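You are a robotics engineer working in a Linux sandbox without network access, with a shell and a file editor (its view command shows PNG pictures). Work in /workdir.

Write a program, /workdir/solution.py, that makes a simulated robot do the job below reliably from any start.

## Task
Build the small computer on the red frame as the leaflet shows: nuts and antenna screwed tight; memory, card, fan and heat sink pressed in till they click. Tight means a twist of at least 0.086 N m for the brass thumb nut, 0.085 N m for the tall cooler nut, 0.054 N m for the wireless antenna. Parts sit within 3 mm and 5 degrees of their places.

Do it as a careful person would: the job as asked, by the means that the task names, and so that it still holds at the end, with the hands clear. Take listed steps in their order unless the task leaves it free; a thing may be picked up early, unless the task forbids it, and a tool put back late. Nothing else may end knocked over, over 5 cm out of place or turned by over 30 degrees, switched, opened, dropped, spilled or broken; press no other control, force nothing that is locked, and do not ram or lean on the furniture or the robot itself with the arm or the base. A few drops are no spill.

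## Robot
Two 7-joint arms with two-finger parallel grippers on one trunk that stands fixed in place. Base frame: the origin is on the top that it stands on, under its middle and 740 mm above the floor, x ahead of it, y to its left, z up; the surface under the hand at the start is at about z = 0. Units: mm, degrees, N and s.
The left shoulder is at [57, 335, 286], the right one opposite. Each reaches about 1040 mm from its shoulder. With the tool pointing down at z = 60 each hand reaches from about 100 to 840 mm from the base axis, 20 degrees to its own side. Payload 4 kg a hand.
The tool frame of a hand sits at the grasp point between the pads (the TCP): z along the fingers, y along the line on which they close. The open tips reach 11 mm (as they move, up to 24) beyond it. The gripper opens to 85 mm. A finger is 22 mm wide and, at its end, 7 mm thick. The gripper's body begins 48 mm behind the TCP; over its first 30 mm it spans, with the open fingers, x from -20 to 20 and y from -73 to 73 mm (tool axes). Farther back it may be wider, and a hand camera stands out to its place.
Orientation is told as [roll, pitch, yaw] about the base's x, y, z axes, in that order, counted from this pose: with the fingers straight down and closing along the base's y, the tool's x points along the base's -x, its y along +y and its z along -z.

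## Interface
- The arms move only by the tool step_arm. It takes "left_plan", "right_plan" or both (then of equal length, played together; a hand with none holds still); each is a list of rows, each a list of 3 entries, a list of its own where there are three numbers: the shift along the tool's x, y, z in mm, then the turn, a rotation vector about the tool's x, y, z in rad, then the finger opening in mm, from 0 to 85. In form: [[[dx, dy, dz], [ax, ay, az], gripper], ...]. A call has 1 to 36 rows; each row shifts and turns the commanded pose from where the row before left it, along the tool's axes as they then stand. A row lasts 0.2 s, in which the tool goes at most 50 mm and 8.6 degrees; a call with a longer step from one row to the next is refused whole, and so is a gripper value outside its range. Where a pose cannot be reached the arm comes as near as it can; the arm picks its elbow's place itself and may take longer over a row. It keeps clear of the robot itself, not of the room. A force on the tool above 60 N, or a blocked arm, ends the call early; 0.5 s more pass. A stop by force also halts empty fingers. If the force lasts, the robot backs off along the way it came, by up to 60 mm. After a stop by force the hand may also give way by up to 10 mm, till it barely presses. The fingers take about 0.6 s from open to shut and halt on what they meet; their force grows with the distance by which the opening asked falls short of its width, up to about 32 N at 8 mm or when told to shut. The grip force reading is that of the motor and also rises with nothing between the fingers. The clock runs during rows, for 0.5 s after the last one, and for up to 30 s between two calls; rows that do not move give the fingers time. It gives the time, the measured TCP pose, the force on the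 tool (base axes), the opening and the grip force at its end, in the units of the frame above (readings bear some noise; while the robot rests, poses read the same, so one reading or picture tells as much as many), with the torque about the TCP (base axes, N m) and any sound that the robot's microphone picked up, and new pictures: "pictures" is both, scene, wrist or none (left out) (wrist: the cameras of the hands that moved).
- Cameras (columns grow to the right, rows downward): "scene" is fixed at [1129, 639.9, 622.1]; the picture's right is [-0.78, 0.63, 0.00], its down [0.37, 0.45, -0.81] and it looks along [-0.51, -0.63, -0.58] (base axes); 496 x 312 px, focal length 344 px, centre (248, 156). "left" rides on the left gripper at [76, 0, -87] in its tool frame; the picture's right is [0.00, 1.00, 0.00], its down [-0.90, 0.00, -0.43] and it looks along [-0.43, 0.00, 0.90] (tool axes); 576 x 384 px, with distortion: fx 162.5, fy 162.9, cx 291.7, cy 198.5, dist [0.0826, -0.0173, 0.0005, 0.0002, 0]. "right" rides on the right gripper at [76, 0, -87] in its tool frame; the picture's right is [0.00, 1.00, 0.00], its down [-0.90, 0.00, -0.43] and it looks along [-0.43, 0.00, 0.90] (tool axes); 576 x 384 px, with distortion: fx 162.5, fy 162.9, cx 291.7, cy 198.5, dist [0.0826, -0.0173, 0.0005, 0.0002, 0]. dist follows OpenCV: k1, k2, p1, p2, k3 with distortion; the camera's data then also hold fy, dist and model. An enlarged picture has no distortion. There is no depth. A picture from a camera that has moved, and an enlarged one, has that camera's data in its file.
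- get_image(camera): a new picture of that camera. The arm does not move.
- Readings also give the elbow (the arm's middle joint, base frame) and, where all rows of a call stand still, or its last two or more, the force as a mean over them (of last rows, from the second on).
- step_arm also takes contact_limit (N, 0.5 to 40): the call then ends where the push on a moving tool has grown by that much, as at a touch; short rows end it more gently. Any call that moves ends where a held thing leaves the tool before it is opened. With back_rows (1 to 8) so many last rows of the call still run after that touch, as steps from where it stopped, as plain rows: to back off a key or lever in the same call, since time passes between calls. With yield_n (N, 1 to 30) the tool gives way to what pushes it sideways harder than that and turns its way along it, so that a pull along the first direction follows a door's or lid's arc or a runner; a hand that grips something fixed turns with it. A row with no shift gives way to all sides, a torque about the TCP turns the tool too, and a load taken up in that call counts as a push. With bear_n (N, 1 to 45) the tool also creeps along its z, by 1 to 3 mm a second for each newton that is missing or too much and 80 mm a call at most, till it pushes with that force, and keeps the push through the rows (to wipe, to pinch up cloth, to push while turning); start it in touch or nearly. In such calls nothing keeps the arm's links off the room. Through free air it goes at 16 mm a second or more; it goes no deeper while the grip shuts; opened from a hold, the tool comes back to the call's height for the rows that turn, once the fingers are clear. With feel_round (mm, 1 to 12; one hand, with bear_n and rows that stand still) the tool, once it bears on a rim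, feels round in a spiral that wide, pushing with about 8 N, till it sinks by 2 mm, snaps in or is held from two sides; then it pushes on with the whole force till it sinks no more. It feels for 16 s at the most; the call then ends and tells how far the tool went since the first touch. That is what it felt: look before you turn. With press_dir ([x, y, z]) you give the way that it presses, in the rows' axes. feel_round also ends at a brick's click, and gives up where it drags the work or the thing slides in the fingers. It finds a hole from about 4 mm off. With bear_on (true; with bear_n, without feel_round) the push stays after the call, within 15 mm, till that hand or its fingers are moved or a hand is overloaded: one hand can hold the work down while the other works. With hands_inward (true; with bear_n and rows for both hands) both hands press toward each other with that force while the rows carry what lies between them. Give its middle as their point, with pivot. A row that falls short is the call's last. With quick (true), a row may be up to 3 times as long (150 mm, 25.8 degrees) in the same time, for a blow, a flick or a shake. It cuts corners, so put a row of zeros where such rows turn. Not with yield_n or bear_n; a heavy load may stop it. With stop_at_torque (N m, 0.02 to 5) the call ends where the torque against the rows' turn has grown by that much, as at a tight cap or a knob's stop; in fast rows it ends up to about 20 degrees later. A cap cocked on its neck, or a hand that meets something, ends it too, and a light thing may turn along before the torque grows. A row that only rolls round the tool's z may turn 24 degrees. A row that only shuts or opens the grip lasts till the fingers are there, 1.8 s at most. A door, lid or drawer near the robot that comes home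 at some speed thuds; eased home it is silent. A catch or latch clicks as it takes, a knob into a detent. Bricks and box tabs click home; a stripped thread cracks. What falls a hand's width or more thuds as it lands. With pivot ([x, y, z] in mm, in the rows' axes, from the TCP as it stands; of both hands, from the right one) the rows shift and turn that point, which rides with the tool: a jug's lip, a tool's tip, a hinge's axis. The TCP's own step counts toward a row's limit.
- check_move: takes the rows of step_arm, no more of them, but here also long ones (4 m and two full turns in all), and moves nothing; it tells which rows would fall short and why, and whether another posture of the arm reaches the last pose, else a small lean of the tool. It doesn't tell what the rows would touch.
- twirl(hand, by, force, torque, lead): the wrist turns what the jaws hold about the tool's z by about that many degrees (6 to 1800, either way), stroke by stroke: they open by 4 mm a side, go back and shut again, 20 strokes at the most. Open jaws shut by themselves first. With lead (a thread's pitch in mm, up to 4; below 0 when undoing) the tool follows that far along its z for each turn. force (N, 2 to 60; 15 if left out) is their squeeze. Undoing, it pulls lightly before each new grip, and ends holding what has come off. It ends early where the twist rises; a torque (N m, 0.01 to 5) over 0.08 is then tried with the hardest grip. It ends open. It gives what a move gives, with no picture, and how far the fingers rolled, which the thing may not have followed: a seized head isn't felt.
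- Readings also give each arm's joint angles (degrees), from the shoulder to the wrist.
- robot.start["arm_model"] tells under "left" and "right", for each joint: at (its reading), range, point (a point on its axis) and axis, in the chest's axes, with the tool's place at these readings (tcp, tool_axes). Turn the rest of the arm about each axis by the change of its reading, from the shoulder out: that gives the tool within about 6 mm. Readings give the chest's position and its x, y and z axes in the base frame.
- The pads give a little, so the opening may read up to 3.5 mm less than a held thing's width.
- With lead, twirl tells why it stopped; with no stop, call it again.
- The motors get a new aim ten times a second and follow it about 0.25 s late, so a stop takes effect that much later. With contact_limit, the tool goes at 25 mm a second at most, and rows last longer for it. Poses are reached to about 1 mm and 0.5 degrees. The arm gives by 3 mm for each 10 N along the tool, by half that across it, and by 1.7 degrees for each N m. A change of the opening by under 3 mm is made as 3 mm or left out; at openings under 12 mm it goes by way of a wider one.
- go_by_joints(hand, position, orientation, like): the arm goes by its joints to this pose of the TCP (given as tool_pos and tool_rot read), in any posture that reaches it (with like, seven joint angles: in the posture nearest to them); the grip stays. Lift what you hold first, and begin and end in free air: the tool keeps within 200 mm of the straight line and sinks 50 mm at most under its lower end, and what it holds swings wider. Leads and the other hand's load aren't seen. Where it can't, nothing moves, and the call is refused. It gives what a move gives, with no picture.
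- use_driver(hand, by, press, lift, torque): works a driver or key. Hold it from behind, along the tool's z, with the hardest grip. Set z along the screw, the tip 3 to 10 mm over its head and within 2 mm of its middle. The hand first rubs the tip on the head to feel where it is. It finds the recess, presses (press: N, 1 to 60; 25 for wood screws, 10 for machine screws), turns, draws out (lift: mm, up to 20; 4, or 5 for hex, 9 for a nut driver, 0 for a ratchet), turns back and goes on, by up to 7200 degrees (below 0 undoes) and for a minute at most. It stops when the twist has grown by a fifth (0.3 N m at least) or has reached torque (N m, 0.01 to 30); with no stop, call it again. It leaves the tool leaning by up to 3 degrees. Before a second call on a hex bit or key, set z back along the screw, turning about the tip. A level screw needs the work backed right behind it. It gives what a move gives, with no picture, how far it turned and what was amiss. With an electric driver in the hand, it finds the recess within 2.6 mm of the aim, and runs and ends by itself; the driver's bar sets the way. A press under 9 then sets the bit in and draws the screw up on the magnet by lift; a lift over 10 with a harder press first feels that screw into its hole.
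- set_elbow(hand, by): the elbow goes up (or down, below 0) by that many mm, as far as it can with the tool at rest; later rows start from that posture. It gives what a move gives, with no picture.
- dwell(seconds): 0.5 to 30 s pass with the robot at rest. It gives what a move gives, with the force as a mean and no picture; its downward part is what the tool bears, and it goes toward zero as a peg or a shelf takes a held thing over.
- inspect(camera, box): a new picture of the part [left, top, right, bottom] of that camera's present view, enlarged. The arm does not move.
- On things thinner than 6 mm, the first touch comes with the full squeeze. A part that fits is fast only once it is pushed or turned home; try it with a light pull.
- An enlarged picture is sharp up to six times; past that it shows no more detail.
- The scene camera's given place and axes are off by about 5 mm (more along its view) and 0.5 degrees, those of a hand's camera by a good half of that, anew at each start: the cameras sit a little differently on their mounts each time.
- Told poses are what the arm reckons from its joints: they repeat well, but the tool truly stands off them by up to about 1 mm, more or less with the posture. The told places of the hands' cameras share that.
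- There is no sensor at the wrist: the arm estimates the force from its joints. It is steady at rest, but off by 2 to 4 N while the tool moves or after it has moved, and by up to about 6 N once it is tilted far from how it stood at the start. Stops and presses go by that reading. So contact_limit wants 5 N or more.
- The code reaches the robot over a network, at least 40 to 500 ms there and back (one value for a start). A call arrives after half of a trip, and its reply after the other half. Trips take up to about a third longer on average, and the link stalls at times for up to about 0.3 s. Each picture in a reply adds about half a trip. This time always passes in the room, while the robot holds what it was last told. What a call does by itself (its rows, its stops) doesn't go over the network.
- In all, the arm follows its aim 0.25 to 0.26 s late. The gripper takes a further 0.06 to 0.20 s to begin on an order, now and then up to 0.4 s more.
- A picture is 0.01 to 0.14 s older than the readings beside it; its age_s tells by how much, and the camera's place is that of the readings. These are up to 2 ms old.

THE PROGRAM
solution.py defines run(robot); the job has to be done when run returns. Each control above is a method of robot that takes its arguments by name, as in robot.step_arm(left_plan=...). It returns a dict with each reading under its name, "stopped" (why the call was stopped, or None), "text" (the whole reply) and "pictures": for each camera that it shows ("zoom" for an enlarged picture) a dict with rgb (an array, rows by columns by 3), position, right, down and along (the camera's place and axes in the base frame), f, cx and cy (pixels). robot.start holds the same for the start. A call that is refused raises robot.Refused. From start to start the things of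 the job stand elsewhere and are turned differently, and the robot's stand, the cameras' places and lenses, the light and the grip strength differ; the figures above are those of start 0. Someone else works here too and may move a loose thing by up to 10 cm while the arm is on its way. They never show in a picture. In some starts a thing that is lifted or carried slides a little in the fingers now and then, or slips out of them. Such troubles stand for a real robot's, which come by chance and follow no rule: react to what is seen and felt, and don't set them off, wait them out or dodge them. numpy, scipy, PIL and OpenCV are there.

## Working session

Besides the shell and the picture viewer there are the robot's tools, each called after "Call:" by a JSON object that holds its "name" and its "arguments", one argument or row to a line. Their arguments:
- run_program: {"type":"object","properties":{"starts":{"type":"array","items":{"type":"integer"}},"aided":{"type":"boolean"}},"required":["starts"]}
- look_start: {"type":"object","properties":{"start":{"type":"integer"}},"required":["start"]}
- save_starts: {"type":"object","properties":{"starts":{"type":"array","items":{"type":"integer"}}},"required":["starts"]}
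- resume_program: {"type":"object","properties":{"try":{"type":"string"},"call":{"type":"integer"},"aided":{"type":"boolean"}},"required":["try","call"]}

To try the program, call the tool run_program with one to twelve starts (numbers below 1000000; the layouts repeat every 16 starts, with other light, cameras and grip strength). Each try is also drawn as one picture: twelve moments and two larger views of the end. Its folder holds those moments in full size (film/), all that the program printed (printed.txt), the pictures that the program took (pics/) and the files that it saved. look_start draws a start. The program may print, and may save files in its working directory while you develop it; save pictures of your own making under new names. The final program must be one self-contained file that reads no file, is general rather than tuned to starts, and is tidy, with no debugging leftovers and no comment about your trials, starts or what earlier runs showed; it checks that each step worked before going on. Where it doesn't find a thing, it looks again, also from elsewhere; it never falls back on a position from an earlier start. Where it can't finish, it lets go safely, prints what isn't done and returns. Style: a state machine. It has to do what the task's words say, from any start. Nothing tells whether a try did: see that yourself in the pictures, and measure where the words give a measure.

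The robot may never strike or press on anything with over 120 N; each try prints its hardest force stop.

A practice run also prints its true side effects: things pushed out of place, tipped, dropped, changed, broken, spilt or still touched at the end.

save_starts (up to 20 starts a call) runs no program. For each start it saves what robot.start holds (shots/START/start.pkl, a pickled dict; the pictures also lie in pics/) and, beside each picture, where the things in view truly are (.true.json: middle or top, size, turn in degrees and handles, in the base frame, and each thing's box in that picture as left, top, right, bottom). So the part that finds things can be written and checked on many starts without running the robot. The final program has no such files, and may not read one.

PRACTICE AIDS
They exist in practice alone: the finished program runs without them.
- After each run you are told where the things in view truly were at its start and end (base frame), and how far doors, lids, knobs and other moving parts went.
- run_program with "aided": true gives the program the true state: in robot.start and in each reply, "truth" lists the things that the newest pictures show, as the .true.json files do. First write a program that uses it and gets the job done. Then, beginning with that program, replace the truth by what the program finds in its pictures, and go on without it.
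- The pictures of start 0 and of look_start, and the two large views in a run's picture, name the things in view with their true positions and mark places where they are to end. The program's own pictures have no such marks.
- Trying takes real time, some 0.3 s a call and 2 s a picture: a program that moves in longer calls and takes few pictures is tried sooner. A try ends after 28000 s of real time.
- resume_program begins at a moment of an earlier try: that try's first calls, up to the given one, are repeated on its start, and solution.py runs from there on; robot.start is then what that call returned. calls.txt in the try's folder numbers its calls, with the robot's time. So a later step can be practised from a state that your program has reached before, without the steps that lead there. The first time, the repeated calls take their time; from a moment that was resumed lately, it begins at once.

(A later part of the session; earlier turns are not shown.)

```bash
cd /workdir && cat src/j_build*
```

```text
# --------------------------------------------------------------------------
# The state machine.
# --------------------------------------------------------------------------

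class Builder:
    """Each state is a method that does one thing, checks it and returns the next state; a setback leads to recover()."""

    MOST_STATES = 600
    MOST_SETBACKS = 10      # in one step

    def __init__(self, robot):
        self.robot, self.bench = robot, Bench()
        self.crew = Crew(robot, self.bench)
        self.scout = Scout(robot, self.crew, self.bench)
        self.steps, self.arm = list(STEPS), self.crew.arms[0]
        self.part = self.leg = self.failed = None
        self.setbacks, self.turned = [], 0

    def run(self):
        state = self.prepare
        for _ in range(self.MOST_STATES):
            try:
                state = state()
            except (Trouble, self.robot.Refused) as trouble:
                state = self.set_back(state, trouble)
            if state is None:
                break
        self.finish()

    @property
    def step(self):
        return self.steps[0]

    def planner(self):
        return Planner(self.bench, self.crew, self.part, self.step)

    def doubt(self, what):
        """A setback for what one poor picture seems to show, unless that has just been looked into."""
        if self.setbacks[-1:] != [what]:
            raise Trouble(what)

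    def align(self, views, point):
        if not self.scout.align(views, point, self.bench.host(self.step)):
            self.doubt('the frame is not where it was')

    # -- finding the next part

    def prepare(self):
        for arm in self.crew.arms:
            arm.unwind()
        self.scout.find_frame()
        return self.survey

    def survey(self):
        self.scout.survey()
        return self.choose

    def choose(self):
        if not self.steps:
            return None
        parts = [thing for thing in self.bench.loose if thing.kind is self.step.kind]
        if not parts:
            self.part = None
            raise Trouble('it is nowhere to be seen')
        seat = self.bench.seat(self.step)[:3, 3]
        self.part, self.turned = min(parts, key=lambda part: np.linalg.norm(part.middle - seat)), 0
        return self.locate

    def locate(self):
        part, self.part = self.part, None
        self.part = self.scout.locate(part)
        if self.part is not part:
            raise Trouble('it is gone from where it was')
        if self.seated:
            return self.fasten
        self.scout.check_neighbours(self.part)
        return self.pick

    # -- picking it up and taking it along

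    def pick(self):
        part = self.part
        arm, part.pose, grip, opening = self.planner().pick()
        self.arm = arm
        self.crew.travel(arm, arm.off(part.pose @ grip.poses[0], part), opening)
        view = arm.look_at(part.corners, 15)
        slant = 1 - unit(part.middle - view.eye)[2] ** 2
        if not self.scout.confirm(part, view, (1, 1, 0.03 + slant ** 2, 0.02, 0.02, 1), 4, np.eye(4)):
            self.doubt('it is not where it was')
        goal = arm.within_reach(part.pose @ grip.poses[0], arm.REACH + 2)
        if part.kind.low and abs(part.pose[2, 2]) > 0.99:
            self.feel_for(arm, goal, opening)
        elif not arm.creep(arm.off(goal, part), goal):
            raise Trouble('the fingers met something')
        self.take(arm, grip)
        lifted = arm.within_reach(raised(arm.aim, 18), arm.REACH + 2)
        if arm.move(lifted, step=5, contact_limit=22) or lifted[2, 3] - arm.pose[2, 3] > 3.5:
            arm.creep(goal)
            self.let_go(arm)
            raise Trouble('it does not come up')
        return self.carry

    def shove(self):
        """Pushes a part that is hemmed in out into the open."""
        arm = self.arm = self.crew.nearest(self.part.middle)
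        start, end = self.planner().shove(arm)
        self.crew.travel(arm, arm.off(start, self.part), 0)
        if not arm.creep(start):
            raise Trouble('the fingers met something')
        if arm.move(end, step=5, contact_limit=11):
            self.part.balks += (unit(gap(start, end)[:3]),)
        way = gap(start, arm.pose)[:3] * (1, 1, 0)
        self.part.pose = shift(way - 8 * unit(way)) @ self.part.pose
        arm.go(arm.off(shift(-3 * unit(way)) @ arm.aim, self.part), step=12)
        return self.locate

    def feel_for(self, arm, goal, opening):
        """Touches a low part's top with the shut fingers, and brings them round it at the height that this tells."""
        top = self.part.middle[2] + np.ptp(self.part.shape.bounds[:, 2]) / 2
        depth = top - carry(goal, tip_reach(0) * Z)[2]
        arm.grip(0)
        arm.go(raised(goal, depth + 5), step=8)
        arm.creep(raised(goal, depth - 8), step=3)
        height = arm.pose[2, 3] - depth
        arm.go(raised(goal, depth + 8), step=8)
        arm.grip(opening)
        if not -4.3 < height - goal[2, 3] < 1.7:
            raise Trouble('its top is not where it seems to be')
        if not arm.creep(at_height(goal, height + 1.5)):
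            raise Trouble('the fingers met something')
        arm.sink_to(height)

    def take(self, arm, grip):
        arm.grip(0)
        if not (-1.6 if self.part.kind.low else -4.5) < arm.opening - grip.widths[0] < 1.8:
            arm.grip(slack(max(grip.widths[0], arm.opening)))
            raise Trouble('the fingers did not shut on it')
        # The fingers centre and square the part across their faces; along them it stays where it was.
        miss = nudged(np.eye(4), gap(np.eye(4), inverse(arm.pose) @ self.part.pose @ grip.poses[0]) * (1, 0, 1, 0, 1, 0))
        arm.load = Load(self.part, grip, miss @ inverse(grip.poses[0]), arm.opening)
        self.check_load(arm, arm.look_at(self.part.corners, 15))

    def check_load(self, arm, view):
        """Tells whether the part is still held as it was meant to be; if not, the grip is taken as it now is."""
        load = arm.load
        if arm.twisted:
            raise Trouble('it has twisted in the fingers')
        self.scout.follow(load, view)
        distance, angle = apart(inverse(load.pose), load.grip.poses[0])
        if distance < (4.5 if load.part.kind.low else 3) and angle < 4:
            return True
        load.grip, load.slid = replace(load.grip, poses=inverse(load.pose)[None]), True
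        return False

    def carry(self):
        load = self.arm.load
        # A nut that is held aslant slides along the camera's line of sight, and it can't be seen how far.
        unsure = load.slid and self.step.thread is not None and load.pose[2, 2] > -0.9
        self.leg = self.planner().next_leg(self.arm, load.grip, 40 * (unsure or load.misses >= 2))
        return {'seat': self.line_up, 'rest': self.put_down, 'pass': self.pass_on}[self.leg.end]

    def put_down(self):
        arm, pose = self.arm, self.leg.pose
        self.crew.travel(arm, raised(pose, 14) @ inverse(arm.load.pose))
        if not self.check_load(arm, arm.look_at(self.part.corners, 15)):
            return self.carry
        arm.creep(raised(pose, -4) @ inverse(arm.load.pose))
        if self.part.pose[2, 3] > pose[2, 3] + 4:
            raise Trouble('something is in the way')
        self.let_go(arm)
        return self.locate

    def pass_on(self):
        giver, taker, part, grip = self.arm, self.crew.other(self.arm), self.part, self.leg.grip
        self.crew.travel(giver, self.leg.pose @ inverse(giver.load.pose))
        if not self.check_load(giver, giver.look_at(part.corners, 15)):
            return self.carry
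        try:
            self.crew.cross(taker, part.pose @ grip.poses[0] @ shift(0, 0, -90), slack(grip.widths[0], 12))
            taker.go(part.pose @ grip.poses[0] @ shift(0, 0, -40), step=20, rest=1)
            if not self.scout.confirm(part, taker.look_at(part.corners, 15), (1, 0.15, 1, 0.02, 1, 0.02), 20, giver.pose):
                raise Trouble('the other hand does not see it')
            goal = part.pose @ grip.poses[0]
            if not taker.creep(goal @ shift(0, 0, -35), goal):
                raise Trouble('the fingers met something')
            self.take(taker, grip)
        except Trouble:
            taker.load = None
            taker.grip(slack(grip.widths[0], 12))
            taker.move(taker.aim @ shift(0, 0, -90), step=20)
            raise
        opening, giver.load, self.arm = giver.load.grip.openings[0], None, taker
        giver.grip(opening)
        giver.go(giver.aim @ shift(0, 0, -70), step=20)
        self.crew.park(giver)
        self.check_load(taker, taker.look_at(part.corners, 15))
        return self.carry

    def let_go(self, arm):
        opening, arm.load = arm.load.grip.openings[0], None
        arm.grip(opening)
        arm.go(arm.off(arm.aim, self.part), step=12)

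    # -- putting it in

    def holding(self, pose):
        """The tool's pose that puts the held part at this pose over its seat."""
        seat = self.bench.seat(self.step)
        twin = at_height(inverse(seat) @ self.leg.pose, 0)
        return self.arm.within_reach(seat @ pose @ twin @ inverse(self.arm.load.pose), Arm.REACH + 3)

    def height(self):
        """How far the part is over its seat."""
        return self.part.pose[2, 3] - self.bench.seat(self.step)[2, 3]

    def line_up(self):
        arm, step, part = self.arm, self.step, self.part
        self.crew.travel(arm, self.holding(shift((step.mouth + 30) * Z)))
        for lower in (True, False):
            view = arm.look_at(np.vstack([part.corners, part.corners - self.height() * Z]), 40)
            if not self.check_load(arm, view):
                return self.carry
            self.align([view], self.bench.seat(step)[:3, 3])
            if lower:
                arm.go(self.holding(shift((step.mouth + 5) * Z)), step=12, rest=2)
        return self.seat

    def seat(self):
        arm, step = self.arm, self.step
        arm.heard.clear()
        arm.load.misses += 1
        if step.snug:
            self.ease_in()
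        else:
            arm.go(self.holding(shift((step.mouth + 2.5) * Z)), rest=1)
        grip, lead_in = arm.load.grip, step.mouth - step.rest
        tips = carry(grip.poses[0], tip_reach(grip.widths[0]) * Z)[2]
        arm.creep(self.holding(shift((max(step.rest, -tips) - 3.5) * Z)), step=1.6)
        if tips < 0:
            # Finger tips that stand out below the part touch down before it does, so it can't be felt into its place.
            if self.height() > step.mouth + 1.5:
                raise Trouble('it does not go in')
        elif self.height() > step.rest + min(0.5 * lead_in, 2.2):
            felt = arm.feel_round()
            if self.height() > step.rest + (min(0.85 * lead_in, 4) if felt else min(0.65 * lead_in, 3)):
                raise Trouble('it does not go in')
        if step.thread and self.height() < step.rest - 2.8:
            raise Trouble('it went down beside its thread')
        for force in (20, 25) if step.press_at else ():
            if not self.clicked:
                arm.push(force)
        self.let_go(arm)
        return self.mount if step.press_at and self.clicked else self.verify

    def ease_in(self):
        arm, relief = self.arm, self.bench.relief(self.part)
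        ways = np.array([[self.holding(pose) for pose in self.step.easing(way)] for way in (1, -1)])
        deepest = ways[:, 20]
        way = ways[np.argmin(np.minimum(arm.effort(deepest), 20) + relief.cramp(deepest, arm.load.grip[[0, 0]]))]
        arm.go(raised(way[0], 2), step=8, rest=1)
        if arm.move(*way, contact_limit=16):
            raise Trouble('it catches on the rim')

    @property
    def clicked(self):
        return any(re.search('snap|click', sound) for sound in self.arm.heard)

    def verify(self):
        views = self.scout.examine(self.part)
        self.align(views, self.part.middle)
        if not self.scout.match(self.part, views):
            raise Trouble('it is not to be seen in its place')
        if not self.seated:
            raise Trouble('it sits {:.1f} mm aside, {:.1f} mm high and {:.0f} degrees off'.format(*self.misfit()))
        return self.fasten

    def misfit(self):
        return self.part.kind.offset(self.part.pose, self.bench.seat(self.step))

    @property
    def seated(self):
        aside, over, angle = self.misfit()
        return aside < 2.2 and -3 < over < self.step.rest + 2.2 and angle < self.step.lean

    def fasten(self):
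        return self.screw if self.step.thread else self.press if self.step.press_at and not self.clicked else self.mount

    def press(self):
        """Presses a part home from above with the shut fingers."""
        arm, part = self.arm, self.part
        poses = np.array([arm.aimed(carry(part.pose, self.step.press_at), tip_reach(0), roll) for roll in range(-120, 121, 30)])
        pose = poses[np.argmax(np.minimum(self.bench.relief(part).headroom(poses, hand_skin(0.0, 0.0), 3), 6) - arm.effort(poses))]
        self.crew.travel(arm, arm.within_reach(raised(pose, 14), arm.REACH + 2), 0)
        arm.creep(raised(pose, -6))
        for force in (24, 32, 42):
            if not self.clicked:
                arm.push(force)
        arm.go(raised(pose, 14))
        if not self.clicked:
            raise Trouble('it does not click')
        return self.mount

    def screw(self):
        """Runs a nut most of the way down in long strokes, and tightens it by feel."""
        step, thread, part = self.step, self.step.thread, self.part
        middle = (thread.tips + thread.top) / 2

        def grasp(arm, roll):
            return arm.aimed(carry(self.bench.seat(step), middle * Z), tip_reach(thread.width) - middle + thread.tips, roll)

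        def awkwardness(arm):
            return angle_between(grasp(arm, 0)[:3, 2], -Z) + 2 * min(arm.effort(grasp(arm, 0)), 20) + 0.3 * (arm is not self.arm)

        arm = self.arm = min(self.crew.arms, key=awkwardness)
        self.crew.travel(arm, arm.off(grasp(arm, -100), part), slack(thread.width))
        self.align([arm.look_at(part.corners, 45)], part.middle)
        if not arm.creep(arm.off(grasp(arm, -100), part), grasp(arm, -100)):
            raise Trouble('the fingers met something')
        free_run = 360 * step.rest / thread.pitch - 350
        for _ in range(12):
            degrees = min(160 - arm.roll, free_run - self.turned)
            if degrees > 20:
                self.turned += degrees
                arm.stroke(degrees, arm.roll + degrees + (160 if free_run - self.turned > 20 else 60), thread.width, thread.pitch)
        stops = 0
        for _ in range(6):
            arm.go(grasp(arm, arm.posture(arm.aim)[3]), step=5)
            self.turned += 1
            stops = (stops + 1) * arm.twirl(by=720, force=15, torque=thread.torque, lead=thread.pitch)
            if stops == 2:
                arm.go(arm.off(arm.aim, part), step=12)
                return self.mount
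        raise Trouble('it does not get tight')

    def mount(self):
        part, step = self.part, self.steps.pop(0)
        seat = self.bench.seat(step)
        part.pose = seat if step.thread or step.press_at else at_height(part.shape.levelled(part.pose), seat[2, 3])
        self.bench.loose.remove(part)
        self.bench.mounted.append(part)
        self.part, self.setbacks = None, []
        for arm in self.crew.arms:
            arm.heard.clear()
        return self.choose

    # -- when something goes wrong

    def set_back(self, state, trouble):
        self.setbacks.append(str(trouble))
        print(f'{self.step.kind.name}, {state.__name__}: {trouble}')
        if state != self.recover:
            self.failed = state
        if isinstance(trouble, Dropped):
            self.arm.load = None
            floor = self.bench.relief(self.part).heights(self.part.middle)
            self.part.pose = self.part.shape.rested(self.part.pose, float(floor))
        if len(self.setbacks) > self.MOST_SETBACKS:
            return None
        return self.shove if isinstance(trouble, HemmedIn) else self.recover

    def recover(self):
        arm, failed = self.arm, self.failed
        if not arm.load and not arm.asked:
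            arm.grip(slack(arm.opening))
        if failed in (self.line_up, self.seat, self.verify, self.press, self.screw):
            self.scout.check_frame(arm)
        if arm.load and (arm.twisted or failed == self.carry or arm.load.misses >= 4):
            self.unload()
        if arm.load:
            return self.carry
        if failed == self.prepare:
            return self.prepare
        if self.part is None:
            return self.survey
        return self.screw if self.turned else self.locate

    def finish(self):
        """Puts down what is still held, takes the hands away and tells what isn't done."""
        for action in (self.unload, *(partial(self.crew.park, arm) for arm in (self.arm, self.crew.other(self.arm)))):
            try:
                action()
            except (Trouble, self.robot.Refused) as trouble:
                print(f'while finishing: {trouble}')
        left = [step.kind.name for step in self.steps]
        print('Not done: ' + ', '.join(left) + '.' if left else 'The computer is built.')

    def unload(self):
        arm, part = self.arm, self.part
        if arm.load:
            (points, room), relief, radius = self.bench.clearings, self.bench.relief(part), part.shape.radius
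            room = np.minimum(room, radius + 30) * (relief.heights(points, radius) <= MAT_TOP)
            spot = points[np.argmax(room - relief.heights(points, radius + 50) / 6 - np.linalg.norm(points - part.middle, axis=1) / 50)]
            pose = part.shape.rested(shift(spot - part.middle) @ part.pose, spot[2])
            self.crew.travel(arm, arm.within_reach(raised(pose, 30) @ inverse(arm.load.pose)))
            arm.creep(raised(arm.aim, -45))
            self.let_go(arm)


def run(robot):
    Builder(robot).run()
```

```bash
cd /workdir && cat src/g_plan*
```

```text
# --------------------------------------------------------------------------
# What stands where on the bench, and how a part gets to its seat.
# --------------------------------------------------------------------------

@dataclass(eq=False)
class Thing:
    shape: Shape
    pose: np.ndarray
    kind: Kind = None
    holder: object = None
    examined: bool = False
    balks: tuple = ()       # the ways in which it would not be pushed

    @property
    def middle(self):
        return carry(self.pose, self.shape.middle)

    @property
    def corners(self):
        return carry(self.pose, box_corners(self.shape.bounds))

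    @property
    def core(self):
        """A few points well inside it."""
        return np.vstack([self.middle, self.middle + 0.4 * (self.corners - self.middle)])


@dataclass
class Bench:
    frame: Thing = None
    mat: Thing = None
    clearings: tuple = ()
    fixtures: list = field(default_factory=list)
    loose: list = field(default_factory=list)
    mounted: list = field(default_factory=list)

    def things(self, *without):
        return [thing for thing in [self.frame, *self.fixtures, *self.loose, *self.mounted] if thing and thing not in without]

    def hiding(self, *without):
        """The things as the cameras' code takes them."""
        return [(thing.shape, thing.pose) for thing in self.things(*without)]

    def host(self, step):
        return next(thing for thing in [self.frame, *self.mounted] if thing.kind is step.host)

    def seat(self, step):
        host = self.host(step).pose
        return shift(carry(host, step.seat)) @ turn(Z, heading(host[:3, 0]))

    def move_frame(self, change):
        for thing in [self.frame, *self.mounted]:
            thing.pose = change @ thing.pose

    def missing(self, kind):
        return sum(step.kind is kind for step in STEPS) - sum(thing.kind is kind for thing in self.things())

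    @property
    def complete(self):
        return not any(self.missing(kind) for kind in KINDS)

    def relief(self, *without, leeway=0):
        return Relief(self.things(*without) + [self.mat] * bool(self.mat), leeway)


class Relief:
    """How high things stand over each square millimetre of the table, with their outlines drawn in by the leeway."""

    CORNER, SIZE = np.array([100, -650]), (1300, 900)

    def __init__(self, things, leeway=0):
        self.maps = {0: np.zeros(self.SIZE, np.uint16)}     # in tenths of a millimetre
        boxes = [carry(thing.pose, box_corners(box)) for thing in things for box in thing.shape.solids]
        for corners in sorted(boxes, key=lambda corners: corners[:, 2].max()):
            outline = cv2.convexHull(((corners[:, :2] - self.CORNER) * 16).round().astype(np.int32))
            cv2.fillConvexPoly(self.maps[0], outline, float(10 * corners[:, 2].max()), shift=4)
        self.maps[0] = cv2.erode(self.maps[0], np.ones((2 * leeway + 1,) * 2, np.uint8))

    def heights(self, points, radius=0):
        """The greatest height within the radius of each point."""
        radius = round(radius)
        if radius not in self.maps:
            shape = cv2.MORPH_ELLIPSE if radius < 10 else cv2.MORPH_RECT
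            self.maps[radius] = cv2.dilate(self.maps[0], cv2.getStructuringElement(shape, (2 * radius + 1,) * 2))
        columns, rows = ((points[..., k] - self.CORNER[k] + 0.5).astype(int).clip(0, self.SIZE[1 - k] - 1) for k in range(2))
        return self.maps[radius][rows, columns] / 10

    def headroom(self, poses, groups, margin=0.0):
        """For each pose, how far its groups of points stay over all that is within the margin of them."""
        room = np.full(len(poses), np.inf)
        for points, radius in groups:
            placed = carry(poses, points)
            over = placed[..., 2] - self.heights(placed, radius + margin)
            room = np.minimum(room, over.min(1) - (radius - 1.2) / 2)
        return room

    def cramp(self, tools, grips):
        """How little room the hand has for these grips at these poses; infinite where it has none."""
        costs = np.full(len(tools), np.inf)
        for opening, width in set(zip(grips.openings, grips.widths)):
            hand, free = hand_skin(opening, width), np.flatnonzero(grips.widths == width)
            for group in ((hand[0][0][::23], 1.2), *hand[::-1]):
                free = free[self.headroom(tools[free], [group]) > 0.2]
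            costs[free] = np.clip(1 - self.headroom(tools[free], hand, 2) / 1.5, 0, 1.3)
        return costs

    def passes(self, arm, poses):
        """Whether the upper arm and the forearm stay clear."""
        elbow, wrist = arm.limbs(poses)
        points = np.array([a + share * (b - a) for a, b in ((arm.shoulder, elbow), (elbow, wrist)) for share in (0.35, 0.55, 0.75, 1)])
        return (points[..., 2] - self.heights(points, 40)).min(0) > 50


@dataclass
class Leg:
    """Where a held part goes next: to its seat, to a rest on the bench, or into the other hand."""
    end: str
    pose: np.ndarray
    grip: Grips = None


def tilts(poses, grips, most_lean=65.0, most_slant=38.0):
    """For each pose of a part and each grip, the cost of the tool's lean and of the slant of its fingers' line."""
    leans = np.degrees(np.arccos(np.clip(-poses[:, 2, :3] @ grips.poses[:, :3, 2].T, -1, 1)))
    slants = np.degrees(np.arcsin(np.abs(poses[:, 2, :3] @ grips.poses[:, :3, 1].T).clip(0, 1)))
    return np.where((leans <= most_lean) & (slants <= most_slant), (leans / 25) ** 2 + (slants / 15) ** 2, np.inf)


def strain(relief, arm, poses, grips, lift, costs, enough=np.inf, beyond=0.0):
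    """Adds to such a table what the arm's reach and the room for the hand cost, from the cheapest entries on, till enough remain."""
    rows, columns = np.nonzero(np.isfinite(costs))
    tools, table = poses[rows] @ grips.poses[columns], np.full(costs.shape, np.inf)
    costs = costs[rows, columns] + (np.where(relief.passes(arm, tools), arm.effort(tools, lift, beyond), np.inf) if arm else 0)
    order = np.argsort(costs)[:np.isfinite(costs).sum()]
    for chosen in np.array_split(order, len(order) // 150 + 1):
        table[rows[chosen], columns[chosen]] = costs[chosen] + relief.cramp(tools[chosen], grips[columns[chosen]])
        if np.isfinite(table).sum() >= enough:
            break
    return table


class Planner:
    """Weighs the ways of getting one part to its seat: in one go, by way of the bench, or from hand to hand."""

    DETOUR, MOST_LEGS = 4.0, 4
    MEETING = np.array([520.0, 0.0, 220.0])

    def __init__(self, bench, crew, part, step):
        self.bench, self.crew, self.part, self.step = bench, crew, part, step
        self.kind, self.grips = part.kind, part.kind.grips
        self.relief = bench.relief(part, leeway=int(self.kind.low))
        self.memo = {}

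    def bearable(self, cost, legs):
        """Whether a way of so many legs is good enough not to look for longer ones."""
        return cost < (np.inf if legs in (0, self.MOST_LEGS) else 2 + (self.DETOUR + 2) * legs)

    def pick(self):
        """The arm that is to pick the part up, the twin of the part's pose that its grip refers to, that grip, and the
        fingers' opening. Where the part is hemmed in, they open less and may brush what is next to it. Where no grip
        leads on to the seat, any will do to get the part out into the open."""
        leeways = range(self.kind.low, 4)
        for leeway, legs in (*itertools.product(leeways, range(1, self.MOST_LEGS + 1)), *itertools.product(leeways, (0,))):
            cost, arm, twin, grip = self.pickup(self.part.pose, legs, self.bench.relief(self.part, leeway=leeway))
            if self.bearable(cost, legs):
                return arm, twin, grip, max(grip.openings[0] - 2 * leeway, slack(grip.widths[0], 4))
        raise HemmedIn('there is no way to take hold of it')

    def next_leg(self, arm, grip, doubt=0.0):
        """Where the part goes next from this grip; the doubt is added to the cost of going straight to the seat."""
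        for legs in range(1, self.MOST_LEGS + 1):
            costs = {'seat': self.at_seat(arm, grip).min() + doubt, 'rest': self.by_rest(grip, legs).min(),
                     'pass': self.by_pass(arm, grip, legs)[0].min()}
            if self.bearable(min(costs.values()), legs):
                end = min(costs, key=costs.get)
                if end == 'seat':
                    return Leg(end, self.seats[self.at_seat(arm, grip).argmin()])
                if end == 'rest':
                    return self.resting(arm, grip, self.kind.rests[self.by_rest(grip, legs).argmin()], legs - 1)
                costs, poses, takers = self.by_pass(arm, grip, legs)
                return Leg(end, poses[0, costs.argmin()], takers[costs.argmin()])
        raise Trouble('it cannot be put anywhere as it is held')

    def pickup(self, pose, legs, relief):
        """The best way of picking the part up from this pose: its cost, the arm, the pose's twin and the grip."""
        twins, ways = self.kind.twins(pose), []
        for arm in self.crew.arms:
            costs = tilts(twins, self.grips) + self.holding(arm, legs) + 0.7 * (arm is not self.crew.nearest(pose[:3, 3]))
            table = strain(relief, arm, twins, self.grips, 16, costs, 200, 7 * self.kind.low)
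            twin, grip = np.unravel_index(table.argmin(), table.shape)
            ways.append((table.min(), arm, twins[twin], self.grips[grip]))
        return min(ways, key=lambda way: way[0])

    def holding(self, arm, legs):
        """The cost of getting to the seat in at most so many legs from each of the part's grips."""
        if (arm, legs) not in self.memo:
            if legs <= 1:
                costs = self.grips.costs + (self.at_seat(arm, self.grips).min(0) if legs else 0)
            else:
                costs = np.minimum(self.holding(arm, legs - 1), self.by_rest(self.grips, legs).min(0) + self.grips.costs)
                if self.passable:
                    twins = self.kind.twins(self.part.pose)
                    givers = self.shortlist(strain(self.relief, arm, twins, self.grips, 16, tilts(twins, self.grips) + self.grips.costs).min(0))
                    passed = self.by_pass(arm, self.grips[givers], legs)[0].min(1, initial=np.inf)
                    costs[givers] = np.minimum(costs[givers], passed + self.grips.costs[givers])
            self.memo[arm, legs] = costs
        return self.memo[arm, legs]

    # -- straight to the seat

    @cached_property
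    def seats(self):
        """Where the part is let go: a nut on its thread, and a low part with the finger tips on the floor beside it."""
        return self.kind.twins(raised(self.bench.seat(self.step), self.step.rest if self.step.thread else 2.8 * self.kind.low))

    def at_seat(self, arm, grips):
        costs = tilts(self.seats, grips, 51 if self.step.thread else 36)
        if self.step.press_at:
            costs += np.linalg.norm((carry(grips.poses, (0, 0, 20)) - self.step.press_at)[:, :2], axis=1) / 12
        return strain(self.relief, arm, self.seats, grips, self.step.mouth + 6, costs)

    # -- by way of the bench

    def grounded(self, grips):
        """The cost of each grip on the part when it rests on open ground, for each way in which it can."""
        if grips is not self.grips or 'grounded' not in self.memo:
            twins = [self.kind.twins(self.kind.shape.rested(stance, 0), 2) for stance in self.kind.rests]
            costs = np.array([strain(Relief([]), None, poses, grips, 0, tilts(poses, grips, most_slant=8)).min(0) for poses in twins])
            if grips is not self.grips:
                return costs
            self.memo['grounded'] = costs
        return self.memo['grounded']

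    def by_rest(self, grips, legs):
        if legs == 1:
            return np.full((1, len(grips)), np.inf)
        again = np.min([(self.grounded(self.grips) + self.holding(arm, legs - 1)).min(1) for arm in self.crew.arms], 0)
        return self.grounded(grips) + again[:, None] + self.DETOUR

    def spots(self):
        """A few open places where the part could be put down, each with its cost."""
        points, room = self.bench.clearings
        reach = self.kind.shape.radius + 6
        crowding = sum(np.clip(self.relief.heights(points[:, None] + circle(radius, 0, 24), 8) - 0.4 * radius, 0, 25).mean(1)
                       for radius in (25, 45, 70, 100, 140))
        costs = crowding / 5 + np.linalg.norm(points - self.part.middle, axis=1) / 400 + 0.5 * (points[:, 2] < MAT_TOP)
        costs[(room < reach) | (self.relief.heights(points, reach) > MAT_TOP + 1)] = np.inf
        for _ in range(10):
            if np.isfinite(costs).any():
                yield points[costs.argmin()], costs.min()
                costs[np.linalg.norm(points - points[costs.argmin()], axis=1) < 90] = np.inf

    def resting(self, arm, grip, stance, legs=0):
        """The leg that puts the part down in this stance, where it can be taken on in so many more."""
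        shape, best = self.kind.shape, (np.inf, None)
        turned = np.concatenate([self.kind.twins(turn(Z, yaw) @ stance, 2) for yaw in range(0, 360, 15)])
        for spot, cost in self.spots():
            poses = np.array([shape.rested(shift(spot - carry(pose, shape.middle)) @ pose, spot[2]) for pose in turned])
            costs = cost + strain(self.relief, arm, poses, grip, 30, tilts(poses, grip, most_slant=8))[:, 0]
            for number in np.argsort(costs)[:12:4 if stance is not UPRIGHT else 12]:
                if costs[number] < best[0]:
                    total = costs[number] + (self.pickup(poses[number], legs, self.relief)[0] if legs else 0)
                    best = min(best, (total, poses[number]), key=lambda way: way[0])
        if best[1] is None:
            raise Trouble('there is no room to put it down')
        return Leg('rest', best[1])

    # -- out of a tight place

    def shove(self, arm):
        """The poses between which the shut fingers push the part to where it can be taken hold of. Where it would meet
        something whichever way it goes, a short push may still shake it free."""
        part, relief, best = self.part, self.bench.relief(self.part, leeway=2), (np.inf, None)
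        points = carry(part.pose, skin(part.shape.solids, 4))
        sides = part.pose[:2, :3] * np.ptp(part.shape.bounds, axis=0)
        longest = heading(sides[:, np.linalg.norm(sides, axis=0).argmax()])
        for angle in range(0, 360, 15):
            steps = np.arange(0, 181, 5)[:, None] * carry(turn(Z, longest + angle), X)
            sunk = relief.heights(points + steps[:, None]) - points[:, 2]
            stuck = (sunk > 2.5).sum(1)
            caught = np.maximum.accumulate(stuck - np.minimum.accumulate(stuck))
            toll = part.shape.radius / 15 * (angle % 90 > 0) + 20 * sum(way @ unit(steps[1]) > 0.8 for way in part.balks)
            for count in range(4, max((caught <= 2).sum(), 7), 2):
                cost = toll + count / 4 + (10 + 100 * caught[count] / len(points)) * (caught[count] > 2)
                pushes = cost < best[0] and self.pushing(arm, points, steps[:count + 1])
                if not pushes:
                    break
                cost += min(self.pickup(shift(steps[count - 2] + min(sunk[count].max(), 0) * Z) @ part.pose, 0, self.relief)[0], 30 - count / 2)
                best = min(best, (cost, pushes), key=lambda way: way[0])
        if best[1] is None:
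            raise Trouble('it cannot be pushed into the open')
        return best[1]

    def pushing(self, arm, points, steps):
        """The first and last pose of shut fingers that push the part's points by these steps, if there is room for them."""
        way, middle = unit(steps[-1]), self.part.middle
        points = points[np.abs((points - middle) @ np.cross(Z, way)) < 7]
        along = (points - middle) @ way
        track = middle + (along.min() - 17) * way + np.vstack([steps, steps[-1] + 7 * way])
        floor = self.relief.heights(track, 7).max()
        if points[along < along.min() + 8, 2].max() < floor + 5:
            return None
        starts = np.array([arm.aimed((*track[0, :2], floor + 2), tip_reach(0), roll) for roll in range(-120, 121, 10)])
        hand, costs = hand_skin(0.0, 0.0), arm.effort(starts) + 8 * np.abs((starts[:, :3, 0] @ way) * (starts[:, :3, 1] @ way))
        costs[self.bench.relief().headroom(starts, hand) < 0] = np.inf
        for step in track - track[0]:
            costs[self.relief.headroom(shift(step) @ starts, hand) < 0] = np.inf
        start = starts[costs.argmin()]
        return np.isfinite(costs.min()) and (start, arm.within_reach(shift(track[-1] - track[0]) @ start))

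    # -- from hand to hand

    @property
    def passable(self):
        return self.kind.turns and self.kind.shape.radius > 22

    def shortlist(self, costs, count=30):
        """The cheapest grips that are unlike each other."""
        poses, kept = self.grips.poses, []
        free = np.isfinite(costs)
        for best in np.argsort(costs):
            if free[best] and len(kept) < count:
                kept.append(best)
                free &= (np.linalg.norm(poses[:, :3, 3] - poses[best, :3, 3], axis=1) > 9) | ((poses * poses[best])[:, :3, :3].sum((1, 2)) < 2.96)
        return np.array(kept, int)

    def by_pass(self, giver, given, legs):
        """For each given grip and each of a few for the other hand: the cost, and the pose in which the part is passed; also those few."""
        if legs == 1 or not self.passable:
            return np.full((len(given), 1), np.inf), None, None
        taker = self.crew.other(giver)
        takers = self.shortlist(self.holding(taker, legs - 1))
        if not len(takers):
            return np.full((len(given), 1), np.inf), None, None
        taken = self.grips[takers]
        first, second = np.broadcast_arrays(given.poses[:, None], taken.poses[None])
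        across = unit(second[..., :3, 2] - first[..., :3, 2] + 1e-6) * giver.side
        ahead = first[..., :3, 2] + second[..., :3, 2] + 1e-3 * first[..., :3, 0]
        ahead = unit(ahead - dot(ahead, across)[..., None] * across)
        upright = np.tile(np.eye(4), (*ahead.shape[:2], 1, 1))
        upright[..., :3, :3] = np.stack([np.cross(across, -ahead), across, -ahead], -2)
        upright[..., :3, 3] = -(upright[..., :3, :3] @ (first + second)[..., :3, 3:])[..., 0] / 2
        poses = np.array([shift(self.MEETING) @ turn(Y, -pitch) @ upright for pitch in (0, 20, 40, 60, 80)])
        costs = giver.effort(poses @ first) + taker.effort(poses @ second) + taker.effort(poses @ second @ shift(0, 0, -90))
        costs[:, angle_between(first[..., :3, 2], second[..., :3, 2]) < 75] = np.inf
        poses, costs = np.take_along_axis(poses, costs.argmin(0)[None, ..., None, None], 0)[0], costs.min(0)
        for width in np.unique(taken.widths):
            points = np.vstack([skin(boxes, 11) for boxes in finger_solids(slack(width, 12), width)] + [skin(PALM, 16), skin(CUFF, 32)])
            for row, (pose, held) in enumerate(zip(given.poses, given.widths)):
                chosen = np.flatnonzero(np.isfinite(costs[row]) & (taken.widths == width))
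                near = [within(inverse(pose) @ taken.poses[chosen], points, hand_solids(slack(held)), margin) for margin in (6, 14)]
                costs[row, chosen] += np.where(near[0], np.inf, 1.5 * near[1])
        return costs + self.holding(taker, legs - 1)[takers] + self.DETOUR, poses, taken
```

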